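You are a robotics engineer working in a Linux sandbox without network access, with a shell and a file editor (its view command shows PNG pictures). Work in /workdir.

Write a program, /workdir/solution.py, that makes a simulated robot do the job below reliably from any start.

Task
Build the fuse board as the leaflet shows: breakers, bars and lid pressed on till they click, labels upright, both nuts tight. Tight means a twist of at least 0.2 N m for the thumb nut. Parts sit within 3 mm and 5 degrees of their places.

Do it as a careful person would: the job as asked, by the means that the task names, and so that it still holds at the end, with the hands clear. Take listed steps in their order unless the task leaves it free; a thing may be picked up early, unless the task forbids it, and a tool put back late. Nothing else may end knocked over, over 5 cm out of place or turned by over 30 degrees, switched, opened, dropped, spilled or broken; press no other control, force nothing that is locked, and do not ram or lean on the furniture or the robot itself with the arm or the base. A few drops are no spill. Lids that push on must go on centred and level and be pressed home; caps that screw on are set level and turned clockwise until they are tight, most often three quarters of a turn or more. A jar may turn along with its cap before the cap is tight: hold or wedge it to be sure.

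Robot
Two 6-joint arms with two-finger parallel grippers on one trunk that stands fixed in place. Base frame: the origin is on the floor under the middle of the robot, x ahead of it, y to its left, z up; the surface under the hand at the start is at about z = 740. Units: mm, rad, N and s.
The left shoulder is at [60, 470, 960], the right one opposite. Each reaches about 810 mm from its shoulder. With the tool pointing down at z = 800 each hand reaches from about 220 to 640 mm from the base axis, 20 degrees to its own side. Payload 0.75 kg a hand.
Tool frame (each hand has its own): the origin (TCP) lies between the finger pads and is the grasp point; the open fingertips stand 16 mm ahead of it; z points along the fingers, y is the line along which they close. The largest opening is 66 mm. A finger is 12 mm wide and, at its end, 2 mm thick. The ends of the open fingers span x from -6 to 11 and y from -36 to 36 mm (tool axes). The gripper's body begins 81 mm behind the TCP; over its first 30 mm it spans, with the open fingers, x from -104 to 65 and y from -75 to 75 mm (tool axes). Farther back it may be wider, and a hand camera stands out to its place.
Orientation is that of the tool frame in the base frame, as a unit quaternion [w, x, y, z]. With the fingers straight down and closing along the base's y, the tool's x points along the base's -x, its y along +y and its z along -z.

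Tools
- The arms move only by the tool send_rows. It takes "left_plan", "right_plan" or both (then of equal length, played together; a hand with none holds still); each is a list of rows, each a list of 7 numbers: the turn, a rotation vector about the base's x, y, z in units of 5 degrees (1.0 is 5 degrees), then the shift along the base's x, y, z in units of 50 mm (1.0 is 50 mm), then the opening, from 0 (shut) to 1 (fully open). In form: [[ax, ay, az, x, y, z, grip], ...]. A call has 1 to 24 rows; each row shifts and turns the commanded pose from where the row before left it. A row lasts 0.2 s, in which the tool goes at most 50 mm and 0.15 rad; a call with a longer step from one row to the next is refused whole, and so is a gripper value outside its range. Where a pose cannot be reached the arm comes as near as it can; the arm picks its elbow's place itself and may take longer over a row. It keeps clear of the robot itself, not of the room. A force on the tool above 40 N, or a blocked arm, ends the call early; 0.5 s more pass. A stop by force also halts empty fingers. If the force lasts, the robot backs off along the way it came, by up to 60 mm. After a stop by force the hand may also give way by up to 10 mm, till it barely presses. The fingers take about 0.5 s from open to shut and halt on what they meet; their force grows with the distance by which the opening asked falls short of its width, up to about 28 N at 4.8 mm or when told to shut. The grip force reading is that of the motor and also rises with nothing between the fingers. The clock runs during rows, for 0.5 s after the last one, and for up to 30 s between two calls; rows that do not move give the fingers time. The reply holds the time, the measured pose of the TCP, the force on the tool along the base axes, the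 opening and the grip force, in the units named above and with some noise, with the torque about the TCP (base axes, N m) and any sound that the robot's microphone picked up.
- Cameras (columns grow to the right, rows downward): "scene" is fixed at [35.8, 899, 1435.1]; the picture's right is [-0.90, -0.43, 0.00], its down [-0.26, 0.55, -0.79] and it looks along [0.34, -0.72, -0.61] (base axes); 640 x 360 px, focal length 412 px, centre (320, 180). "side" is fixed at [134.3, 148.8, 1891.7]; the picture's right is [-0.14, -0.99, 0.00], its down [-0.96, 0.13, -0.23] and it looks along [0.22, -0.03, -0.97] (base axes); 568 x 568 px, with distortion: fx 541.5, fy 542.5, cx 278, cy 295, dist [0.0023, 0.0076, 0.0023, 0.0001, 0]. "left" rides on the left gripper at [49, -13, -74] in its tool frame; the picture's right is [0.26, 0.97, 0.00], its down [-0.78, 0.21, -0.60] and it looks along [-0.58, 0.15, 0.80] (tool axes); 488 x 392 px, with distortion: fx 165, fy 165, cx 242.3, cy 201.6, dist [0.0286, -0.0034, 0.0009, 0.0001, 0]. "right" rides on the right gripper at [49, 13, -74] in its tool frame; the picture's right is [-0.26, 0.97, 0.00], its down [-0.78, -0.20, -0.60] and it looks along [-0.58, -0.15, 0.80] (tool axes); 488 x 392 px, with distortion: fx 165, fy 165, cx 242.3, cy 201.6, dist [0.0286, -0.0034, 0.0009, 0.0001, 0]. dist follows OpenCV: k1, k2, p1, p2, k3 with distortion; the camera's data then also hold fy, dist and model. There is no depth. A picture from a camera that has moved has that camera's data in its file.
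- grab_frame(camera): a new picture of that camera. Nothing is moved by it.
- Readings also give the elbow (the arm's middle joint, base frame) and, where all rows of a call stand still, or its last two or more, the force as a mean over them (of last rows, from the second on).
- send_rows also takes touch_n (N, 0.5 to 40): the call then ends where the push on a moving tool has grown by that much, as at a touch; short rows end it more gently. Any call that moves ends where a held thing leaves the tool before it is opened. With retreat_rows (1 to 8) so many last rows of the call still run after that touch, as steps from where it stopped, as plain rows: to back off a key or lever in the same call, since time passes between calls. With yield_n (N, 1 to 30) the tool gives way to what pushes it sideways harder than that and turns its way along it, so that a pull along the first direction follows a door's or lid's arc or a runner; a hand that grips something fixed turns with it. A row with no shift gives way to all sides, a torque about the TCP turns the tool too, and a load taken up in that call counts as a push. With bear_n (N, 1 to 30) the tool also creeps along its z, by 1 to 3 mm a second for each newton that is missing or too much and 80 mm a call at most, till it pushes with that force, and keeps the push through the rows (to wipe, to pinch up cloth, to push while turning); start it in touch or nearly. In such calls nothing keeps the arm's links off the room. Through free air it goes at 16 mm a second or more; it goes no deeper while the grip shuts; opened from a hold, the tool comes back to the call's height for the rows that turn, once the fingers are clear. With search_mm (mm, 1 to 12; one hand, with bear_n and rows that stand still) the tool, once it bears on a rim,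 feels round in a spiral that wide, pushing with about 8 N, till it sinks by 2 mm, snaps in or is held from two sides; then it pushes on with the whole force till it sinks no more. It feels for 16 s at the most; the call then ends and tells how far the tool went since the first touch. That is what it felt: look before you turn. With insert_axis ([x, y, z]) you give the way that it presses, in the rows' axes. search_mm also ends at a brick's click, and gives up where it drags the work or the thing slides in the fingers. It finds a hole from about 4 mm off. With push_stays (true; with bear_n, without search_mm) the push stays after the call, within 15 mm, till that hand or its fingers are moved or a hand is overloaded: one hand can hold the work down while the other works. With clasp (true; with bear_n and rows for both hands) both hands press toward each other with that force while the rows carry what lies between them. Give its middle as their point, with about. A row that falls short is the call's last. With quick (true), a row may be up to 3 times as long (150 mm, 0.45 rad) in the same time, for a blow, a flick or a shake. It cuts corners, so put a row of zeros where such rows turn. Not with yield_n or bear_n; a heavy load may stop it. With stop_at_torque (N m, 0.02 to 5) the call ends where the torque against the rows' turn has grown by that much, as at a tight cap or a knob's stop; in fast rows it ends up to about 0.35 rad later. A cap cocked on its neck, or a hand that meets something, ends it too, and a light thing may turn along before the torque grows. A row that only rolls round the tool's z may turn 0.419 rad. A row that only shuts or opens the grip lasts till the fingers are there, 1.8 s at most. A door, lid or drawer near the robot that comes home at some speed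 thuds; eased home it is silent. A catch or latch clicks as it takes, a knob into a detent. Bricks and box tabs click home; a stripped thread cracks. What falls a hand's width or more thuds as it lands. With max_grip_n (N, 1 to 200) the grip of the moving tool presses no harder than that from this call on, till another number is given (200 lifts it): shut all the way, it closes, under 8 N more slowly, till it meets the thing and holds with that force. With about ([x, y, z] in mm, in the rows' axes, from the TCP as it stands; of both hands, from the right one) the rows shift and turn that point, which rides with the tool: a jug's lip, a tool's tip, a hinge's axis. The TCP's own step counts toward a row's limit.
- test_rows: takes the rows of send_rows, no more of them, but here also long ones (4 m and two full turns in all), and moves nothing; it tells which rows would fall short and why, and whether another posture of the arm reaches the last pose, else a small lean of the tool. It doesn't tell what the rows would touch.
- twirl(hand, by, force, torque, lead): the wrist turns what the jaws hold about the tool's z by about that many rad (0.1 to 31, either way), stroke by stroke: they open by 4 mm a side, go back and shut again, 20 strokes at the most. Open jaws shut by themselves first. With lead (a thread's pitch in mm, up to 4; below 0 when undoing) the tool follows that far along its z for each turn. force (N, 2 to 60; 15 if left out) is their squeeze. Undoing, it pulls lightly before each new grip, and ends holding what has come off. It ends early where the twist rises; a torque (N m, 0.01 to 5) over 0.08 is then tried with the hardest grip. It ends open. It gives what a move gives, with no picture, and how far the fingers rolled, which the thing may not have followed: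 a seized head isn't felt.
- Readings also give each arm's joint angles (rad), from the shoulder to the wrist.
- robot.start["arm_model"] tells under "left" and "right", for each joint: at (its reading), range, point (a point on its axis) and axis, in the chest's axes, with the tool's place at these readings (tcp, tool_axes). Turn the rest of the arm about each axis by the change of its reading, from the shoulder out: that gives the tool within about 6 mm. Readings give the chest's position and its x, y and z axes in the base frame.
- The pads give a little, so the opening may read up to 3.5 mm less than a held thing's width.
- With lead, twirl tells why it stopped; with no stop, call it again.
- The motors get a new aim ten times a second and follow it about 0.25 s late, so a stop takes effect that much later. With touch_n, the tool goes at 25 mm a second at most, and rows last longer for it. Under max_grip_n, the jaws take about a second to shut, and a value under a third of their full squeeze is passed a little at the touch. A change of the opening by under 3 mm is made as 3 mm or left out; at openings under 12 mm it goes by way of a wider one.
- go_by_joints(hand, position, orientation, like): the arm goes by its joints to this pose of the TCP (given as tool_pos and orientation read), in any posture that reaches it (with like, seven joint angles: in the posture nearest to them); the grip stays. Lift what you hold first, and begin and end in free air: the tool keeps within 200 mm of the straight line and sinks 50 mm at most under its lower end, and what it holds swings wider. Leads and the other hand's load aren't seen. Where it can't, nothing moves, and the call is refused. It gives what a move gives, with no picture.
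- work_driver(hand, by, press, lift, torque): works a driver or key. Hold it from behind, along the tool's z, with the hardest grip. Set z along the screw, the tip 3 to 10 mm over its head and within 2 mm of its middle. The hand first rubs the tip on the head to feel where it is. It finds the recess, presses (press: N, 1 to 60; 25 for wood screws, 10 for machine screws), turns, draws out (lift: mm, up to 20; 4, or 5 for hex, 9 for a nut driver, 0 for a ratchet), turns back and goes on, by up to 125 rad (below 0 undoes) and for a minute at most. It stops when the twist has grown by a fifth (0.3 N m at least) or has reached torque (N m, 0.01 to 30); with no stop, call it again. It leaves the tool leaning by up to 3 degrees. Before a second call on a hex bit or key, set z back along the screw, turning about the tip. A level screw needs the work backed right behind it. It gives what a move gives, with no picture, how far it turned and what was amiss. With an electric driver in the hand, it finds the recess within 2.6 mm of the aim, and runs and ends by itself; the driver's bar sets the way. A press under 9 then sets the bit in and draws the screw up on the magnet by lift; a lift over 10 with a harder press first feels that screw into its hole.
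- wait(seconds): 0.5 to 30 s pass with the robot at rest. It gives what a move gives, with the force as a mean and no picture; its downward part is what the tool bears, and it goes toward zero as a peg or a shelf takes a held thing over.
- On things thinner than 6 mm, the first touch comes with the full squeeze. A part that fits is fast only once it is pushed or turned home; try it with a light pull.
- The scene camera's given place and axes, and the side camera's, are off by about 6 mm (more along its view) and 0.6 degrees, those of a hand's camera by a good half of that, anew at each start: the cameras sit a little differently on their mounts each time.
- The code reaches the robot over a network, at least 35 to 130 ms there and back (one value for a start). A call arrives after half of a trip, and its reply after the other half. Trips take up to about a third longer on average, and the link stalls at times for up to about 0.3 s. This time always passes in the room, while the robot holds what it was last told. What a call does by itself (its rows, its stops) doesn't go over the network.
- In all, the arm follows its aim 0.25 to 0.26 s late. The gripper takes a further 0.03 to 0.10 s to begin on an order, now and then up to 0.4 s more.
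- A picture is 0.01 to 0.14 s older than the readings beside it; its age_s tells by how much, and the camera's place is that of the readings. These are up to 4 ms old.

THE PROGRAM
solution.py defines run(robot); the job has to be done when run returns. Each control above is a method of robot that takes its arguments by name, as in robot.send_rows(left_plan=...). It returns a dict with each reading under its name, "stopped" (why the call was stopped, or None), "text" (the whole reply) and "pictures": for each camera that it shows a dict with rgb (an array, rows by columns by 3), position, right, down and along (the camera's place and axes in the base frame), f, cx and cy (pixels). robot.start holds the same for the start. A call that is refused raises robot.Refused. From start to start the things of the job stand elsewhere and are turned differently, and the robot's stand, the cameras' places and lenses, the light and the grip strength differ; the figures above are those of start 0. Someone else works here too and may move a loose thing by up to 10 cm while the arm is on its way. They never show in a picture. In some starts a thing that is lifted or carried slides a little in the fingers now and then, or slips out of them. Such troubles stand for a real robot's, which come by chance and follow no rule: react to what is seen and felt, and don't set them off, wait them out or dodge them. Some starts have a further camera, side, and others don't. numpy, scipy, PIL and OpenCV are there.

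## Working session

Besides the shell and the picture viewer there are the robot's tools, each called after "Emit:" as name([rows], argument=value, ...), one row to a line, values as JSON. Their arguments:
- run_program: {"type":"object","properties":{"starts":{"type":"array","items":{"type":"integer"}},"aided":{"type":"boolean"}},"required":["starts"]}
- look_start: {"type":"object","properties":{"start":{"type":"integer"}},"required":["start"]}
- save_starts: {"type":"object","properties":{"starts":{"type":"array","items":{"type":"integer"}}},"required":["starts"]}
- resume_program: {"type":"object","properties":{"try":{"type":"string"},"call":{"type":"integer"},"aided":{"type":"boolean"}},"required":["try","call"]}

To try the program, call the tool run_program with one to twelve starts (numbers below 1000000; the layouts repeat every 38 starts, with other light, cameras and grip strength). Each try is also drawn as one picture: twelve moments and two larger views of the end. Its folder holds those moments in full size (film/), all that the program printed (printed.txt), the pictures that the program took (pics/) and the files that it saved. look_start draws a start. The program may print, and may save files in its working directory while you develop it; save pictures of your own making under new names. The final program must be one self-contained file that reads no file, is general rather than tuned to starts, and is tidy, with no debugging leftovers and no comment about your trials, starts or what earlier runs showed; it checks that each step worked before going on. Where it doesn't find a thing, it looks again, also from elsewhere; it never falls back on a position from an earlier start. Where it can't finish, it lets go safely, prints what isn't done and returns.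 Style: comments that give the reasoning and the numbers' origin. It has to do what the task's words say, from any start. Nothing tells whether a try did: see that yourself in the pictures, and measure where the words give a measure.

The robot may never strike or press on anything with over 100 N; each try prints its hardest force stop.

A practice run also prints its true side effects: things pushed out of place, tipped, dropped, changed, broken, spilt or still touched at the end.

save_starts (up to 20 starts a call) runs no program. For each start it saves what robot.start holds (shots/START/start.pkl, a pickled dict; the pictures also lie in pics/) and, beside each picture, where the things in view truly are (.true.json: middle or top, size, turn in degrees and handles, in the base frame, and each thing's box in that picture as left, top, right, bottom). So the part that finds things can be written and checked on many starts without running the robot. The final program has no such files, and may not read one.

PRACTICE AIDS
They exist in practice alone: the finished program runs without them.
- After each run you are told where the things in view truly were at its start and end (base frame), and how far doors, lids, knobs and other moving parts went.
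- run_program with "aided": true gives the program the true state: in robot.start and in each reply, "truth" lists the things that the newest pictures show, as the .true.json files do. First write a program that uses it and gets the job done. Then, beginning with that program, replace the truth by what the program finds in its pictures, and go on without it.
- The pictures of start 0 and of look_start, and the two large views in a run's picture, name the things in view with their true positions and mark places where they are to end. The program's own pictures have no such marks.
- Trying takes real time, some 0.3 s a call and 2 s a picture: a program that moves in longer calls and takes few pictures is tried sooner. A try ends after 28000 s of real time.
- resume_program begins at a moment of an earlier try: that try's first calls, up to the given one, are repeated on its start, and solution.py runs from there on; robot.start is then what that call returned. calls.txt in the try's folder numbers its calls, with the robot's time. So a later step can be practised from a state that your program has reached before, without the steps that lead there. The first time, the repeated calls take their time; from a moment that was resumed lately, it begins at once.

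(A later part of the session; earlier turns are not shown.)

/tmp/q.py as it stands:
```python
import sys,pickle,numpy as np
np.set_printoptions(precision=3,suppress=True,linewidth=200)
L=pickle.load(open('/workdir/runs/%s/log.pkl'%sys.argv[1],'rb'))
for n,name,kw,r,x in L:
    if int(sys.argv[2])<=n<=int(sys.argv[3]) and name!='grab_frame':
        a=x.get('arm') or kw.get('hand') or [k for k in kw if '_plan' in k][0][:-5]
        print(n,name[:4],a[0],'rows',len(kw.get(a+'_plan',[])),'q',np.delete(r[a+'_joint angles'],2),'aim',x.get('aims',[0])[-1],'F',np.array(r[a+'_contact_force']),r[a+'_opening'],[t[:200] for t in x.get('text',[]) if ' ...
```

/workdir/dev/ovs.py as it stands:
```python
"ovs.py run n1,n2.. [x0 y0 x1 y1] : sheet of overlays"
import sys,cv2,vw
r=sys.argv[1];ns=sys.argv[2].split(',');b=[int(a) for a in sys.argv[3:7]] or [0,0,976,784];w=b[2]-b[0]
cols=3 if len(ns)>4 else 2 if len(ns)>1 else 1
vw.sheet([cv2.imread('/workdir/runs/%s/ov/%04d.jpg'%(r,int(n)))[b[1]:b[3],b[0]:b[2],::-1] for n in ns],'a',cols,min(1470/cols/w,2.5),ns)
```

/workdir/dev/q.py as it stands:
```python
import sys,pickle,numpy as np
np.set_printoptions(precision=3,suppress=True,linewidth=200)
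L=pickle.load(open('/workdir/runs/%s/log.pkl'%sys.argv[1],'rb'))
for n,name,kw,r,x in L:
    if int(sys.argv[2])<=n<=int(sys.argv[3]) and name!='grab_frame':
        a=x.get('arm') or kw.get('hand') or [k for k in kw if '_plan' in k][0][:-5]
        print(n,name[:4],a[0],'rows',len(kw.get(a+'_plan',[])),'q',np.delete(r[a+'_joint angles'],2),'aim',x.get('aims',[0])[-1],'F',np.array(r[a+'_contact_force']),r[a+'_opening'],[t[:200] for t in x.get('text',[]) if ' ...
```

View /workdir/v/b.png

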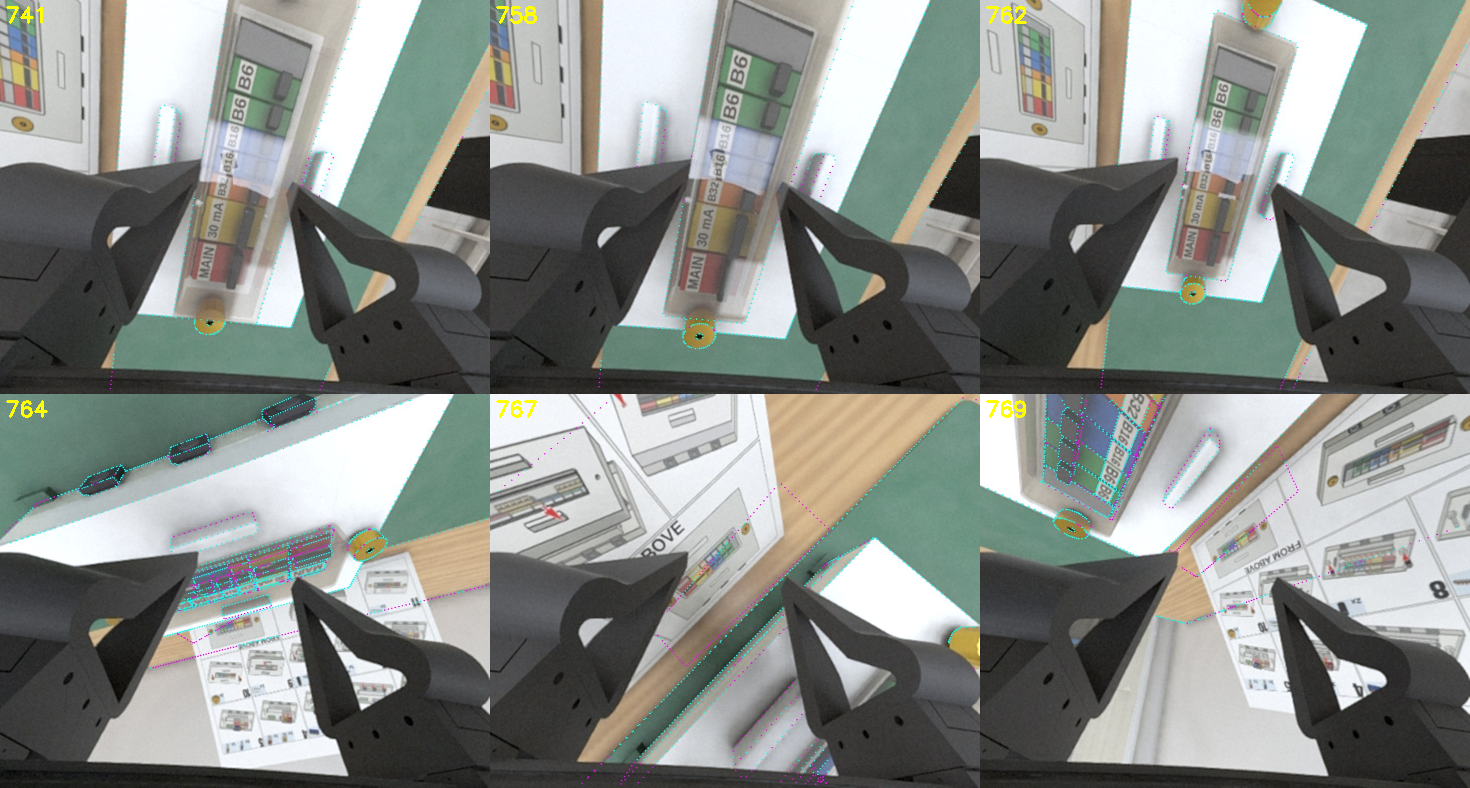

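View /workdir/v/a.png

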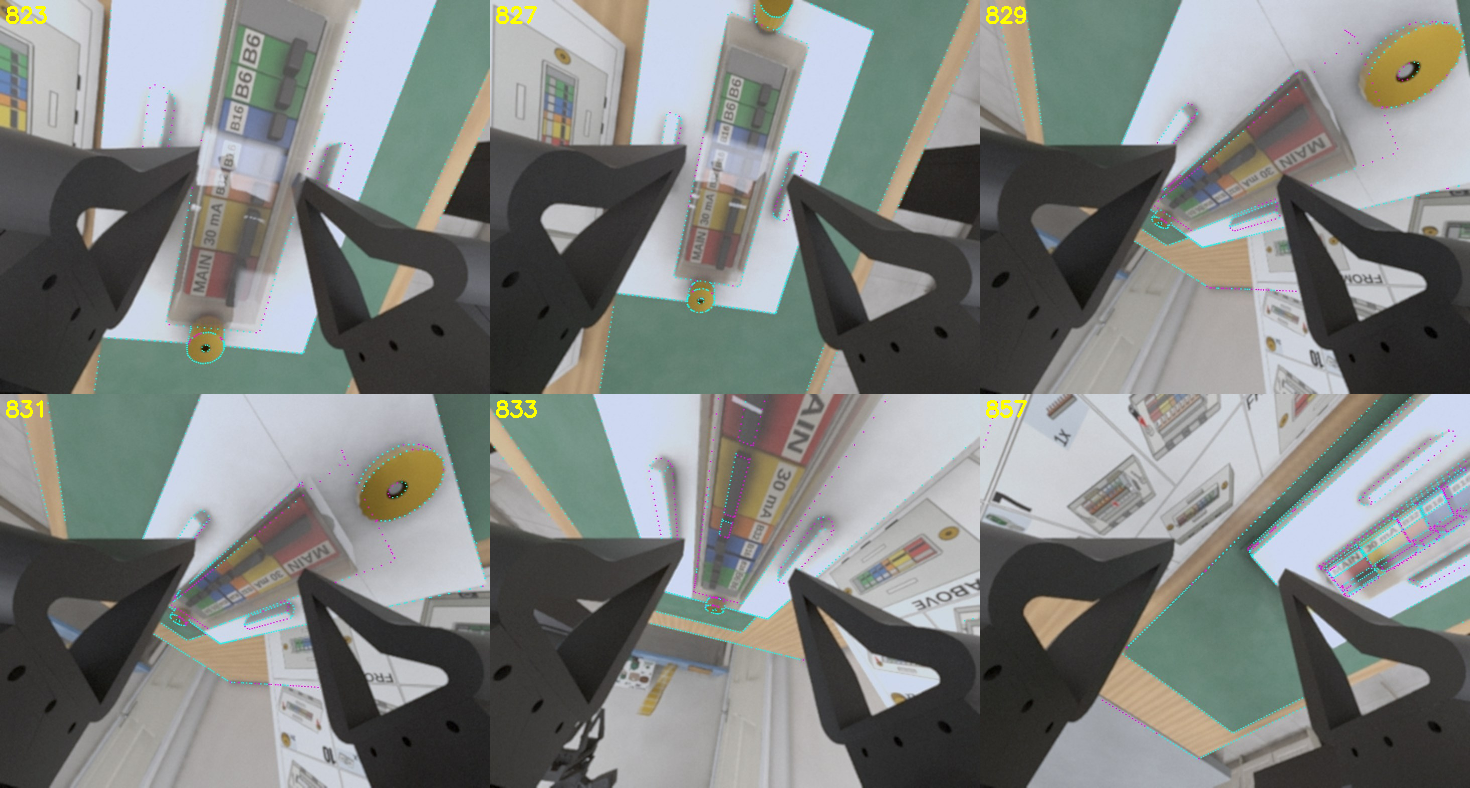

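```bash
cd /workdir; p(){ awk -v a=$2 -v b=$3 '$1>=a && $1<=b' runs/019_start$1/out.txt | cut -c1-170; echo; }; grep ' base' runs/019_start214/out.txt | tr '|' '\n' | grep -E 'nut'; p 214 591 612; ./py dev/q.py 019_start214 591 599 | cut -c1-260; p 213 600 701 | grep -E 'twist|lies|look' | tail -32; p 215 576 592
```

```text
 nut [-218, -171, 8] t0 
 nut [-59, -417, 0] t0 
 591     line err [-1.1 -0.1 -0.5] 
 591 !! The nut is down after 6.3 turns, twisted by 0.44 N m.
 591 == nut t 1048 wall 1855 wait 1742 pics 117
 591  pick nut right cost 11 at [ -60.  -418.1    0.7] tilt 1 w 25 pad [ 0.  0. 11.] lean 15 > 15 to [  -1.5 -121.3   70.2] True
 594    look r fixed 0.63 hand [-0.3 -0.2 -0.8] nut 78/89 moved [-1.1 -1.   0. ][-0.1  0.  -2.4] 
 595     line err [-1.4 -1.  -0.8] 
 596     line err [-0.6 -0.5 -0.3] 
 597     holds 24.9 33.2
 598    >> ['stopped in row 6 (right hand): the held thing left the tool; the commanded pose is now the measured one']
 598 !! nut: the right arm fell short: stopped in row 6 (right hand): the held thing left the tool; the commanded pose is now the measured one
 598   recover
 599    >> ['heard: thud']
 600    >> ['heard: thud']
 600     line err [-0.8 -1.1 -2. ] 
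 601     sync r [0.4 1.8 0.4]
 603    look r fixed 0.74 hand [ 0.3 -0.2  1. ]  
 603   seek
 605    look r fixed 0.62 hand [ 0.1  0.4 -0.5]  
 607    look r fixed 0.83 hand [ 0.7 -0.4  0.3]  
 607   seek
 609    look r fixed 0.64 hand [ 0.2  0.9 -0.6]  
 611    look r fixed 0.84 hand [ 0.6 -1.   0.5]  

591 send l rows 5 q [ 0.503  0.733  1.082 -0.056  1.367  2.019] aim [ 0.505  0.692  1.054 -0.055  1.379  2.018] F [-0.7  1.5 -6.6] 36.3 []
592 send l rows 11 q [ 0.086 -0.377  2.042 -0.059  1.518  0.052] aim [ 0.083 -0.398  2.043 -0.06   1.516  0.048] F [10.1 -2.   2.8] 66.0 []
593 send r rows 11 q [ 0.473  0.564  1.672 -0.271  0.974  2.147] aim [ 0.474  0.567  1.664 -0.272  0.982  2.146] F [3.5 0.1 4.2] 65.7 []
595 send r rows 3 q [ 0.471  0.588  1.672 -0.271  0.967  2.147] aim [ 0.468  0.588  1.657 -0.275  0.967  2.147] F [-9.  -4.2  3.1] 41.7 []
596 send r rows 5 q [ 0.469  0.654  1.674 -0.283  0.901  2.169] aim [ 0.472  0.649  1.668 -0.29   0.896  2.176] F [-5.  -2.1  4.2] 41.7 []
597 send r rows 2 q [ 0.471  0.654  1.674 -0.288  0.895  2.178] aim [ 0.472  0.649  1.668 -0.29   0.896  2.176] F [ 0.1 -0.5  3.1] 24.9 []
598 send r rows 17 q [ 0.525  0.562  1.424 -0.201  1.162  1.705] aim [ 0.773  1.042  0.502  0.012  1.249 -0.104] F [9.6 5.4 0.7] 0.0 []
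599 send r rows 2 q [ 0.525  0.562  1.426 -0.201  1.162  1.705] aim [ 0.526  0.533  1.419 -0.203  1.163  1.707] F [ 9.2  5.9 -0.4] 0.0 ['heard: thud']
 630     twist 0.92 F [-13.  -18.1   3.1] 110 deg lean 30 err [ 1.1 -1.9 -0.2] Mz 0.18 signs 0 25.0
 632     twist 1.22 F [-11.3 -16.7   3.2] 110 deg lean 30 err [ 1.2 -1.7  1.3] Mz 0.19 signs 0 24.6
 634     twist 1.53 F [-13.  -18.5   1.9] 110 deg lean 30 err [ 1.  -1.5 -0.5] Mz 0.18 signs 0 24.6
 636     twist 1.83 F [-12.5 -17.    1. ] 110 deg lean 30 err [ 1.2 -1.5 -0.2] Mz 0.17 signs 0 25.0
 640    look r fixed 0.72 hand [-0.2  0.4  0.3] nut 82/92 moved [ 0.2 -0.2  0.4][0.1 0.  0. ] 
 644     twist 2.14 F [-15.6 -19.8  -0.5] 110 deg lean 29 err [-2.2 -0.6 -6.3] Mz 0.18 signs 0 24.2
 646     twist 2.44 F [-15.  -19.5   3.6] 110 deg lean 29 err [-0.3 -1.  -0.4] Mz 0.16 signs 0 24.6
 648     twist 2.75 F [-14.1 -18.3   4. ] 110 deg lean 29 err [ 0.5 -1.2 -1.1] Mz 0.16 signs 0 25.0
 650     twist 3.06 F [-13.4 -17.3   2.2] 110 deg lean 30 err [-0.  -1.6 -1.7] Mz 0.16 signs 0 24.6
 652     twist 3.36 F [-14.9 -19.5   3.4] 110 deg lean 29 err [ 0.3 -1.4 -1.2] Mz 0.15 signs 0 24.6
 654     twist 3.67 F [-10.4 -14.5   4.1] 110 deg lean 30 err [ 0.3 -1.6 -2.4] Mz 0.18 signs 0 25.0
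 656     twist 3.97 F [-16.3 -20.3   4.4] 110 deg lean 29 err [ 0.2 -1.5 -1.5] Mz 0.13 signs 0 24.6
 660    look r fixed 0.73 hand [ 0.1  0.2 -1.3] nut 81/92 moved [-0.3 -0.1  0.5][ 0.1 -0.1 -0. ] 
 664     twist 4.28 F [-14.5 -17.8   1.7] 110 deg lean 29 err [-1.2 -1.5 -5.5] Mz 0.18 signs 0 24.2
 666     twist 4.58 F [-13.1 -17.6   2.8] 110 deg lean 29 err [ 0.3 -1.7 -3.5] Mz 0.19 signs 0 25.0
 668     twist 4.89 F [-14.9 -19.6   2.6] 110 deg lean 29 err [-0.4 -1.4 -4.3] Mz 0.20 signs 0 25.0
 670     twist 5.19 F [ -9.6 -13.1   5.4] 110 deg lean 29 err [-0.4 -0.8 -3.3] Mz 0.08 signs 0 24.2
 673     twist 5.50 F [18.6 13.6 -1.7] 30 deg lean 30 err [ 0.6  0.8 -3.2] Mz 0.14 signs 0 24.6
 674     twist 5.58 F [16.1 13.7  0.6] 30 deg lean 30 err [ 1.3  0.2 -3.2] Mz 0.02 signs 0 24.6
 675     twist 5.67 F [-11.3 -14.4   3.6] 25 deg lean 29 err [ 0.4 -1.3 -3.4] Mz 0.15 signs 0 24.6
 676     twist 5.74 F [-12.9 -16.7   3.5] 25 deg lean 29 err [ 0.3 -1.8 -3.6] Mz 0.20 signs 0 24.6
 679     twist 5.81 F [18.  12.7 -0.3] 30 deg lean 30 err [-0.2 -0.1 -3.4] Mz 0.16 signs 0 25.0
 680     twist 5.89 F [ 5.3  3.7 -1.2] 30 deg lean 30 err [ 0.  -0.3 -3.7] Mz 0.03 signs 0 25.0
 681     twist 5.97 F [-12.2 -15.4   5. ] 25 deg lean 29 err [ 0.6 -1.2 -3.5] Mz 0.33 signs 0 25.0
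 684     twist 6.04 F [19.4 13.  -0.5] 30 deg lean 30 err [ 0.2 -0.5 -3.3] Mz 0.34 signs 1 24.6
 687     twist 6.12 F [18.2 13.4 -0.9] 30 deg lean 30 err [-0.4  0.8 -3.4] Mz 0.31 signs 2 24.6
 691    look r fixed 0.73 hand [0.8 0.5 1.4] nut 82/92 moved [-0.2 -0.1  0.5][ 0.  -0.1 -0. ] 
 696     twist 6.21 F [4.1 2.6 0.7] 30 deg lean 31 err [1.8 1.1 4.5] Mz 0.22 signs 3 24.6
 697     twist 6.29 F [2.9 0.6 0.1] 30 deg lean 30 err [1.7 0.3 3.1] Mz 0.26 signs 3 24.2
 698     twist 6.37 F [-4.5 -5.9  6.6] 25 deg lean 30 err [2.2 0.2 1.8] Mz 0.18 signs 3 24.6
 699     twist 6.44 F [-12.6 -17.2   5.1] 25 deg lean 30 err [ 0.9 -0.2  1.1] Mz 0.33 signs 3 25.0
 701 !! The nut is down after 6.5 turns, twisted by 0.16 N m.
 576    look l fixed 0.71 hand [ 0.1 -0.1  0. ] sleeve 27/39 moved [-0.2 -0.2 -0.2][ 0.9 -1.1 -0.2] 
 576   lies_in True [-0.5  0.1 -0.6][ 0.4 -0.7 -0.6]
 576 !! The sleeve is seen in its seat.
 576 == sleeve t 912 wall 1786 wait 1649 pics 116
 576  pick sleeve right cost 10 at [  50.9 -302.2   20.1] tilt 0 w 16 pad [ 0.  0. 30.] lean 23 > 22 to [  -1.3 -120.3   22. ] True
 579    look r fixed 0.67 hand [-0.1 -1.5 -0.4] sleeve 24/47 moved [-0.2 -1.1  0. ][-0.1 -0.   0.1] 
 579     take sleeve False [  50.7 -303.4   20.1] share 0.44 of 1 tilt 0 gain 121/130 [ 0.  -0.1  0. ][-0.2 -0.1  0.9]
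 579     take sleeve False [156.4 -91.4   0. ] share 0.13 of 1 tilt 90 gain 221/232 [ 1.4 -0.7 -0. ][ 0.   0.  -0.1]
 579     take sleeve False [147.  -93.5  -0.1] share 0.16 of 1 tilt 90 gain 228/216 [-4.2 -4.2 -0.1][ 0.   0.1 -4.4]
 579     take sleeve False [148.6 -92.4  -0. ] share 0.15 of 1 tilt 90 gain 227/225 [-3.7 -2.8 -0.1][ 0.   0.1 -4. ]
 579     take sleeve False [  50.6 -303.5   20. ] share 0.44 of 1 tilt 0 gain 124/131 [-0.8 -0.5 -0. ][-0.2 -0.1  0.9]
 580     line err [0.4 0.8 0.9] 
 581     line err [-0.1 -1.3 -1. ] 
 582     holds 14.8 33.3
 584    look r fixed 0.71 hand [0.4 0.5 0.6] sleeve 43/48 moved [0.4 0.5 1. ][-0.   0.4 -0.1]  part [ 0.9  2.5 76.6][0.2 0.1 0.1]
 584     hold [ 0.2  0.1 -0.3][ 0.1 -0.5  0.1]  
 585     line err [ 0.1 -1.  -2.4]  part [ 0.2 -1.1 60.6][ 0.  -0.1 -0.4]
 586    look r fixed 0.68 hand [-0.2  0.  -0. ] sleeve 45/50 moved [-0.3 -0.1  0.1][-0.1  0.1 -0.1]  part [ 0.1 -1.1 60.6][-0.1  0.  -0.5]
 586     hold [ 0.   0.  -0.1][-0.1 -0.1  0.1]  
 587     line err [ 0.4 -0.3  1.3]  part [ 0.4 -0.2 59.3][ 0.   0.  -0.4]
 588    >> ['heard: pop']
 588     line err [-0.1  0.5 -1.3]  part [-0.   0.5 41.7][-0.1 -0.  -0.7]
 589    >> ['heard: snap']
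 589     line err [ 0.6 -0.   1.3]  part [ 0.7 -0.   0.3][-0.2 -0.2 -0.9]
 592     line err [ 0.4 -0.2 -1. ] 
 592   inserted True
 592 !! The sleeve has clicked in.
 592 == cover t 938 wall 1826 wait 1686 pics 119
 592  pick cover left cost 9 at [ -1.  315.2  24.7] tilt 0 w 8 pad [-54.8   0.   43. ] lean 8 > 7 to [-1.7  1.6 30.1] True
```

```bash
cd /workdir; p(){ awk -v a=$2 -v b=$3 '$1>=a && $1<=b' runs/019_start$1/out.txt | cut -c1-170; echo; }; p 209 820 898 | grep -E 'twist|lies|look' | tail -34; p 211 700 745 | grep -E 'twist|lies|look' | tail -14;  p 208 680 730 | grep -E 'twist|lies|look' | tail -14; p 208 600 635 | grep -E 'twist|lies|look' | tail -10
```

```text
 833     twist 3.69 F [-13.3 -17.5   2.4] 95 deg lean 30 err [ 0.5 -0.5  1.8] Mz 0.13 signs 0 25.0
 835     twist 3.96 F [-13.  -16.9   3.1] 95 deg lean 30 err [ 0.4 -0.6  0.9] Mz 0.09 signs 0 24.6
 839    look r fixed 0.78 hand [ 0.3  0.1 -0.1] nut 77/91 moved [-0.3 -0.1  0.2][ 0.1  0.  -0. ] 
 843     twist 4.22 F [-14.8 -18.9   1.2] 95 deg lean 30 err [-0.  -0.  -0.8] Mz 0.08 signs 0 24.2
 845     twist 4.49 F [ -8.5 -13.3   4.3] 95 deg lean 30 err [ 0.6 -0.2  1.8] Mz 0.12 signs 0 24.6
 847     twist 4.75 F [-11.6 -14.7   2.8] 95 deg lean 30 err [ 0.5 -0.4  1.7] Mz 0.12 signs 0 24.6
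 849     twist 5.01 F [-4.7 -6.5  4.6] 95 deg lean 30 err [-0.1 -0.5  2.3] Mz 0.01 signs 0 25.0
 851     twist 5.28 F [-12.2 -16.4   2.2] 95 deg lean 30 err [ 0.5 -0.6  0.9] Mz 0.11 signs 0 24.6
 854     twist 5.54 F [17.6 13.1 -1.7] 35 deg lean 30 err [0.5 0.8 0.5] Mz 0.07 signs 0 24.6
 855     twist 5.64 F [-8.7 -9.8  2. ] 30 deg lean 30 err [0.8 0.4 0.8] Mz 0.07 signs 0 24.6
 856     twist 5.72 F [-12.8 -17.    1.9] 30 deg lean 30 err [ 0.3 -0.4  0.5] Mz 0.12 signs 0 24.6
 859     twist 5.81 F [15.  12.8 -4.4] 35 deg lean 30 err [0.8 0.5 0.6] Mz 0.05 signs 0 24.6
 860     twist 5.90 F [ -9.8 -10.8   2.2] 30 deg lean 30 err [0.6 0.5 0.8] Mz 0.09 signs 0 24.6
 861     twist 5.99 F [-12.5 -17.6   2.3] 30 deg lean 30 err [-0.1 -0.4  0.7] Mz 0.33 signs 0 24.2
 864     twist 6.07 F [14.3 10.8 -1.8] 35 deg lean 30 err [ 0.1 -0.   0.5] Mz 0.15 signs 1 24.6
 865     twist 6.17 F [-13.3 -14.4   4. ] 30 deg lean 30 err [-0.5  0.1  0.1] Mz 0.10 signs 0 24.6
 866     twist 6.25 F [ -7.6 -10.1   2.5] 30 deg lean 30 err [-0.4 -0.5 -0.9] Mz 0.19 signs 0 24.6
 870    look r fixed 0.76 hand [0.1 0.3 0. ] nut 79/93 moved [-0.1  0.   0.3][-0.  0. -0.] 
 874     twist 6.33 F [12.7  9.7 -2.3] 35 deg lean 30 err [-0.1  0.   0.2] Mz 0.19 signs 0 24.6
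 875     twist 6.43 F [-13.  -13.4   3.2] 30 deg lean 30 err [-1.7  0.1  0.1] Mz 0.14 signs 0 24.6
 876     twist 6.51 F [-14.1 -17.6   1.1] 30 deg lean 30 err [-0.9  0.2 -0.7] Mz 0.17 signs 0 24.6
 879     twist 6.60 F [15.3 12.5 -0.1] 35 deg lean 30 err [0.4 0.1 1.7] Mz 0.16 signs 0 24.6
 880     twist 6.69 F [-7.1 -7.9  4.4] 30 deg lean 30 err [-0.2  0.5  1.2] Mz 0.11 signs 0 24.6
 881     twist 6.78 F [-14.1 -18.1   2.9] 30 deg lean 30 err [-0.4  0.3  0.7] Mz 0.16 signs 0 24.6
 884     twist 6.86 F [16.4 12.1 -0.4] 35 deg lean 30 err [0.6 0.1 0.5] Mz 0.14 signs 0 24.6
 885     twist 6.96 F [-4.9 -5.5  4.9] 30 deg lean 30 err [0.1 0.6 0.2] Mz 0.08 signs 0 24.6
 886     twist 7.04 F [-13.3 -16.6   2.3] 30 deg lean 30 err [-0.5  0.5 -0.3] Mz 0.18 signs 0 25.0
 889     twist 7.12 F [16.8 12.7 -0.8] 35 deg lean 30 err [ 0.9  0.2 -0.3] Mz 0.19 signs 0 25.0
 890     twist 7.22 F [-12.1 -13.2   2.8] 30 deg lean 30 err [-0.9  0.  -0.4] Mz 0.16 signs 0 24.6
 891     twist 7.31 F [-18.9 -19.7   6. ] 30 deg lean 30 err [-4.6  1.7 -0.7] Mz 0.28 signs 0 23.8
 894     twist 7.39 F [16.4 13.1 -0.6] 35 deg lean 30 err [1.2 0.8 0.2] Mz 0.16 signs 2 25.0
 895     twist 7.49 F [-12.6 -13.    4.4] 30 deg lean 30 err [ 0.1  0.6 -0. ] Mz 0.16 signs 2 25.0
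 896     twist 7.57 F [-20.3 -21.5   5.7] 30 deg lean 29 err [-4.5  1.9 -0.4] Mz 0.21 signs 2 23.8
 898 !! The nut is down after 7.7 turns, twisted by 0.21 N m.
 723     twist 5.42 F [13.7 11.8 -0.3] 25 deg lean 30 err [-1.6 -2.  -0.8] Mz 0.01 signs 0 24.9
 724     twist 5.49 F [-11.6 -14.4   3.7] 25 deg lean 30 err [-1.4 -2.  -1.2] Mz 0.06 signs 0 24.9
 725     twist 5.56 F [-11.5 -16.9   0.7] 25 deg lean 30 err [-1.4 -1.7 -1. ] Mz 0.19 signs 0 24.9
 728     twist 5.62 F [11.1  7.9 -0.5] 25 deg lean 30 err [-2.1 -2.4 -1.1] Mz 0.09 signs 0 24.6
 729     twist 5.69 F [14.2 13.5 -1.1] 25 deg lean 30 err [-2.5 -2.7 -1.5] Mz -0.02 signs 0 24.6
 730     twist 5.76 F [-12.3 -15.1   2.9] 25 deg lean 30 err [-2.5 -2.2 -1.6] Mz 0.09 signs 0 24.6
 731     twist 5.83 F [ -9.9 -17.6  -0.5] 25 deg lean 30 err [-2.7 -1.5 -1.5] Mz 0.30 signs 0 24.6
 734     twist 5.90 F [15.3 10.8 -0.5] 25 deg lean 30 err [-2.5 -1.8 -0.7] Mz 0.37 signs 1 24.4
 737     twist 5.97 F [15.9 14.3 -0.8] 25 deg lean 30 err [-2.6 -0.5 -1.1] Mz 0.20 signs 2 24.4
 738     twist 6.04 F [ 6.5  5.1 -4. ] 25 deg lean 30 err [-2.3 -1.3 -1.5] Mz 0.24 signs 2 24.9
 739     twist 6.11 F [-7.6 -9.1  4.4] 25 deg lean 30 err [-1.9 -1.9 -1.8] Mz 0.37 signs 2 24.6
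 742     twist 6.18 F [13.6 10.2 -0.6] 25 deg lean 30 err [-2.9 -1.5 -1.9] Mz 0.24 signs 3 24.9
 743     twist 6.25 F [14.3 13.5 -1.4] 25 deg lean 30 err [-2.4 -1.9 -2.4] Mz 0.31 signs 3 24.9
 745 !! The nut is down after 6.3 turns, twisted by 0.22 N m.
 701     twist 4.89 F [-11.4 -18.6   1.5] 110 deg lean 30 err [ 1.1 -0.3  0.4] Mz 0.18 signs 0 24.8
 703     twist 5.19 F [-13.1 -20.    1. ] 110 deg lean 30 err [ 1.4 -0.3  0.4] Mz 0.16 signs 0 24.8
 706     twist 5.50 F [18.6 15.2 -2.4] 30 deg lean 30 err [1.  1.  1.1] Mz 0.13 signs 0 24.4
 707     twist 5.58 F [ 6.6  4.9 -1.7] 30 deg lean 30 err [1.4 0.9 1.2] Mz 0.00 signs 0 24.4
 708     twist 5.67 F [-12.2 -13.9   2.5] 25 deg lean 30 err [1.6 0.3 1.2] Mz 0.13 signs 0 24.4
 709     twist 5.74 F [-12.6 -18.9   2.1] 25 deg lean 30 err [ 1.5 -0.5  1.2] Mz 0.20 signs 0 24.4
 712     twist 5.81 F [18.  12.1 -0.5] 30 deg lean 30 err [0.3 0.6 0.9] Mz 0.15 signs 0 24.8
 713     twist 5.89 F [-1.1 -2.6 -4.4] 30 deg lean 30 err [0.6 0.2 1.1] Mz 0.07 signs 0 24.8
 714     twist 5.97 F [-12.1 -15.4   3.1] 25 deg lean 30 err [0.5 0.1 1. ] Mz 0.32 signs 0 24.8
 717     twist 6.04 F [19.4 14.5 -2.7] 30 deg lean 30 err [0.2 0.6 0.4] Mz 0.41 signs 1 24.8
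 720     twist 6.12 F [19.6 13.3 -2. ] 30 deg lean 30 err [0.5 0.7 0.6] Mz 0.42 signs 2 24.8
 724    look r fixed 0.72 hand [0.4 0.2 0.5] nut 72/88 moved [0.1 0.1 0.1][-0.1 -0.   0. ] 
 728     twist 6.21 F [17.5 12.5 -1.3] 30 deg lean 30 err [0.4 0.4 0.4] Mz 0.41 signs 3 24.8
 730 !! The nut is down after 6.3 turns, twisted by 0.23 N m.
 621     twist 5.62 F [ 4.  0. -4.] 25 deg lean 0 err [ 0.5 -0.1 -0.5] Mz 0.04 signs 0 24.4
 622     twist 5.69 F [ 5.  -1.5 -3.8] 25 deg lean 0 err [ 0.5 -0.2 -0.7] Mz 0.04 signs 0 24.4
 623     twist 5.76 F [ 5.5 -2.9 -5.1] 25 deg lean 0 err [ 0.3 -0.4 -0.8] Mz 0.02 signs 0 24.4
 624     twist 5.83 F [  6.3  -4.9 -10.9] 25 deg lean 0 err [ 0.1 -0.4 -0.8] Mz 0.00 signs 0 24.4
 625     twist 5.90 F [  6.8  -4.4 -10.9] 25 deg lean 0 err [-0.1 -0.4 -0.8] Mz 0.07 signs 0 24.4
 626     twist 5.97 F [ -2.7   0.8 -13.1] 25 deg lean 0 err [-0.1 -0.3 -0.8] Mz 0.11 signs 0 24.4
 627     twist 6.04 F [ -4.3   0.3 -14. ] 25 deg lean 0 err [-0.2 -0.2 -0.8] Mz 0.22 signs 0 24.4
 630     twist 6.11 F [ 0.9 -1.7  6.4] 25 deg lean 1 err [ 0.8 -2.2  2.6] Mz 0.32 signs 1 24.8
 633     twist 6.18 F [-13.3   8.5   0.4] 25 deg lean 0 err [ 0.4  2.5 -1.4] Mz 0.25 signs 3 24.8
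 635 !! The nut is down after 6.3 turns, twisted by 0.27 N m.
```

```bash
cd /workdir; grep -h -o "heard: [a-z, ]*" runs/01[3-9]_*/out.txt | sort | uniq -c; grep -B7 -A5 'heard.*pop' runs/01[3-9]_*/out.txt | sed 's/runs.//;s/.out.txt//' | cut -c1-170 | head -90; ./py dev/q.py 019_start215 583 592 | cut -c1-250
```

```text
      5 heard: pop
    269 heard: snap
      2 heard: thud
018_start200- 404   thumb
018_start200- 406    look l fixed 0.74 hand [-0.   0.5 -0.5] green 156/186 moved [ 0.   0.1 -0.1][-0.1 -0.1  0.2] 
018_start200- 406     take cover False [228.6  32.9  15.7] share 0.11 of 1 tilt 1 gain 51249/17517 [-0.5 -3.4 -0.1][-0.5  0.3 -0.1]
018_start200- 406     take cover False [220.2  -4.4  19.7] share 0.13 of 1 tilt 4 gain 45130/16352 [ 4.2 -0.1 -3.8][ 3.1 -0.7  0.3]
018_start200- 407     line err [-0.7 -0.4  1.6] 
018_start200- 408     press 12 F [5.5, -4.1, 13.2] z 86.4 
018_start200- 409     press 20 F [9.5, -6.1, 17.8] z 86.3 
018_start200: 410    >> ['heard: pop']
018_start200- 410     press 28 F [21.3, -14.3, 26.0] z 85.9 
018_start200- 412     line err [-1.   0.4 -0.3] 
018_start200- 413    look l fixed 0.75 hand [-0.2 -0.1  0.2] green 174/200 moved [-0.1  0.2  0.5][-0.1 -0.3 -0. ] 
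018_start200- 413     take cover False [220.9  27.2  15.7] share 0.15 of 1 tilt 0 gain 56762/19737 [-0.7 -2.3 -0.1][ 0.2  0.3 -1.1]
018_start200- 413     take cover False [212.7 -17.2  30.8] share 0.13 of 1 tilt 5 gain 43226/16328 [-0.6  2.7  1.1][ 0.  -1.9 -0.3]
--
018_start200- 426    look l fixed 0.63 hand [ 0.  -0.1 -0.1] green 113/157 moved [ 0.1  0.1 -0.1][ 0.1 -0.3 -0.4]  part [-0.8 -0.1 14.8][ 0.7 -0.1 -0.6]
018_start200- 426     take cover False [229.4 -21.   15.9] share 0.17 of 1 tilt 0 gain 22492/7354 [2.5 1.5 0.1][-0.3 -0.3 -4.9]
018_start200- 426     take cover False [268.3 -12.8  30.1] share 0.09 of 1 tilt 5 gain 16297/6262 [-0.1 -2.8  2.8][-2.2 -1.3  0.2]
018_start200- 426     hold [ 0.1 -0.  -0.1][-0.1  0.1  0.4] refused [ 0.1 -0.  -0.1][-0.1  0.1  0.4] 
018_start200- 427     line err [-0.1 -0.1  0.6]  part [ 0.  -0.1 13. ][-0.1 -0.2 -0.3]
018_start200- 428     line err [0.6 0.2 4.3]  part [0.3 0.1 6.3][-0.3 -0.   0.1]
018_start200- 429     press 12 F [5.6, -4.0, 10.3] z 76.3  part [0.3 0.6 4.8][-0.6  0.   0. ]
018_start200: 430    >> ['heard: pop']
018_start200- 430     press 20 F [13.0, -7.6, 15.8] z 72.0  part [-0.4  2.7  0.5][-0.2 -0.  -0.4]
018_start200- 431     press 28 F [7.0, -4.2, 22.5] z 71.8  part [-0.5  2.7  0.3][-0.3  0.1 -0.3]
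018_start200- 432     press 36 F [22.4, -12.6, 29.7] z 71.6  part [-0.4  2.8  0.1][-0.3  0.1 -0.3]
018_start200- 433     line err [-1.2  0.7 -3.8]  part [-0.7 -0.3 13.6][-0.2  0.3 -0.1]
018_start200- 434    look l fixed 0.65 hand [0.1 0.3 0.1] green 113/154 moved [0.2 0.3 0.3][-0.4 -0.3 -0.2]  part [-0.3 -0.1 13.9][-0.6 -0.  -0.4]
--
018_start202- 436    look r fixed 0.81 hand [-0.3 -0.2  0.1] green 142/180 moved [-0.2 -0.2  0. ][-0.1 -0.2  0. ]  part [-0.5 -0.4 16.2][ 0.3 -0.3 -0.5]
018_start202- 436     hold [-0.   0.   0.1][-0.2 -0.1 -0.3]  
018_start202- 437     line err [-0.5  0.7  0.6]  part [-0.6  0.8 13.1][0.2 0.3 0.1]
018_start202- 438     line err [ 2.1 -0.1  1.9]  part [ 2.5 -0.2 12.3][ 0.3 -0.1 -0.1]
018_start202- 439     line err [0.7 0.8 0.2]  part [0.9 0.6 2.2][ 0.4 -0.4 -0.5]
018_start202- 440    >> ['heard: snap']
018_start202- 440     press 12 F [-13.3, -10.3, 12.5] z 68.8  part [1.2 1.1 0.3][ 0.3 -0.6  0.5]
018_start202: 441    >> ['heard: pop']
018_start202- 443     line err [1.3 0.5 1.6] 
018_start202- 443   inserted True
018_start202- 443 == blank t 742 wall 1227 wait 1043 pics 91
018_start202- 443  pick blank right cost 16 at [-125.8 -419.1    6.3] tilt 96 w 44 pad [ 0.   3.  58.5] lean 37 > 60 to [ -1.  -78.6   6. ] True
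018_start202- 445    look r fixed 0.66 hand [-0.1  0.1 -0.2] blank 36/218 moved [-2.  -1.5  0. ][-0.   0.   2.3] 
--
019_start212- 588    look l fixed 0.63 hand [-0.1  0.  -0.4] cover 150/197 moved [-0.1  0.1 -0.4][-0.  0. -0.]  part [-1.9  1.3 21.8][0.  0.2 0.2]
019_start212- 588     hold [-0.1 -0.  -0.1][ 0.   0.1 -0. ]  
019_start212- 589     line err [-1.5  1.5 -3.2]  part [-1.8  1.7 14.3][ 0.7  0.5 -0.2]
019_start212- 590     line err [-0.6 -0.1 -1.5]  part [-0.8 -0.2 14.3][ 0.1  0.3 -0.1]
019_start212- 591     line err [-0.7  1.2 -1.8]  part [-0.8  1.2  1. ][-0.1  0.1  0.1]
019_start212- 592    look l fixed 0.66 hand [ 0.2  0.1 -0.2] cover 141/176 moved [ 0.1  0.1 -0.3][0.  0.1 0.1]  part [-0.5  1.3  0.7][-0.1  0.2  0.2]
019_start212- 592     hold [0.1 0.  0. ][-0.  -0.  -0.1]  
019_start212: 593    >> ['heard: pop']
019_start212- 595     line err [ 0.1  0.  -0.3] 
019_start212- 595   inserted False
019_start212- 596    look l fixed 0.70 hand [0.  0.3 0.3] cover 157/181 moved [ 0.3 -0.1  0.1][ 0.  -0.4 -0. ] 
019_start212- 596   lies_in True [-0.4  1.6  0.4][ 0.1 -0.1  0.3]
019_start212- 596 !! The cover is seen in its seat.
--
019_start215- 582     holds 14.8 33.3
019_start215- 584    look r fixed 0.71 hand [0.4 0.5 0.6] sleeve 43/48 moved [0.4 0.5 1. ][-0.   0.4 -0.1]  part [ 0.9  2.5 76.6][0.2 0.1 0.1]
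019_start215- 584     hold [ 0.2  0.1 -0.3][ 0.1 -0.5  0.1]  
019_start215- 585     line err [ 0.1 -1.  -2.4]  part [ 0.2 -1.1 60.6][ 0.  -0.1 -0.4]
019_start215- 586    look r fixed 0.68 hand [-0.2  0.  -0. ] sleeve 45/50 moved [-0.3 -0.1  0.1][-0.1  0.1 -0.1]  part [ 0.1 -1.1 60.6][-0.1  0.  -0.5]
019_start215- 586     hold [ 0.   0.  -0.1][-0.1 -0.1  0.1]  
019_start215- 587     line err [ 0.4 -0.3  1.3]  part [ 0.4 -0.2 59.3][ 0.   0.  -0.4]
019_start215: 588    >> ['heard: pop']
019_start215- 588     line err [-0.1  0.5 -1.3]  part [-0.   0.5 41.7][-0.1 -0.  -0.7]
019_start215- 589    >> ['heard: snap']
019_start215- 589     line err [ 0.6 -0.   1.3]  part [ 0.7 -0.   0.3][-0.2 -0.2 -0.9]
019_start215- 592     line err [ 0.4 -0.2 -1. ] 
019_start215- 592   inserted True
583 send r rows 11 q [ 0.829  0.888  0.819 -0.185  1.019 -2.737] aim [ 0.826  0.878  0.804 -0.18   1.023 -2.745] F [-10.6 -13.3   0. ] 14.8 []
585 send r rows 4 q [ 0.827  0.888  0.874 -0.195  0.967 -2.721] aim [ 0.821  0.876  0.868 -0.19   0.972 -2.73 ] F [1.1 2.2 3.2] 14.8 []
587 send r rows 3 q [ 0.827  0.892  0.871 -0.195  0.962 -2.719] aim [ 0.827  0.883  0.856 -0.192  0.967 -2.721] F [-7.7 -9.9  1.4] 14.8 []
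588 send r rows 6 q [ 0.831  0.913  0.89  -0.202  0.927 -2.705] aim [ 0.829  0.898  0.895 -0.2    0.923 -2.712] F [1.5 1.6 3.4] 14.8 ['heard: pop']
589 send r rows 10 q [ 0.829  0.969  0.925 -0.222  0.836 -2.681] aim [ 0.827  0.957  0.93  -0.218  0.831 -2.685] F [0.3 0.  7.5] 14.8 ['heard: snap']
590 send r rows 2 q [ 0.831  0.969  0.929 -0.225  0.833 -2.676] aim [ 0.827  0.935  0.92  -0.221  0.838 -2.683] F [6.9 9.3 5. ] 14.8 []
591 send r rows 2 q [ 0.831  0.967  0.932 -0.225  0.822 -2.676] aim [ 0.827  0.935  0.92  -0.221  0.838 -2.683] F [ 8.8  8.7 -1.1] 21.8 []
592 send r rows 5 q [ 0.831  0.911  0.908 -0.222  0.895 -2.69 ] aim [ 0.83   0.861  0.883 -0.212  0.915 -2.699] F [ 1.8  2.1 -5.4] 21.8 []
```

```bash
cd /workdir; ls runs/019_start215/ov | awk -F. '$1>530 && $1<600' | tr '\n' ' '; ./py dev/ovs.py 019_start215 584,586,576,$(ls runs/019_start215/ov | awk -F. '$1>592{print $1+0}' | head -3 | tr '\n' ',' | sed 's/,$//')
```

```text
0532.jpg 0536.jpg 0538.jpg 0540.jpg 0549.jpg 0555.jpg 0562.jpg 0567.jpg 0569.jpg 0576.jpg 0579.jpg 0584.jpg 0586.jpg 0595.jpg 
```

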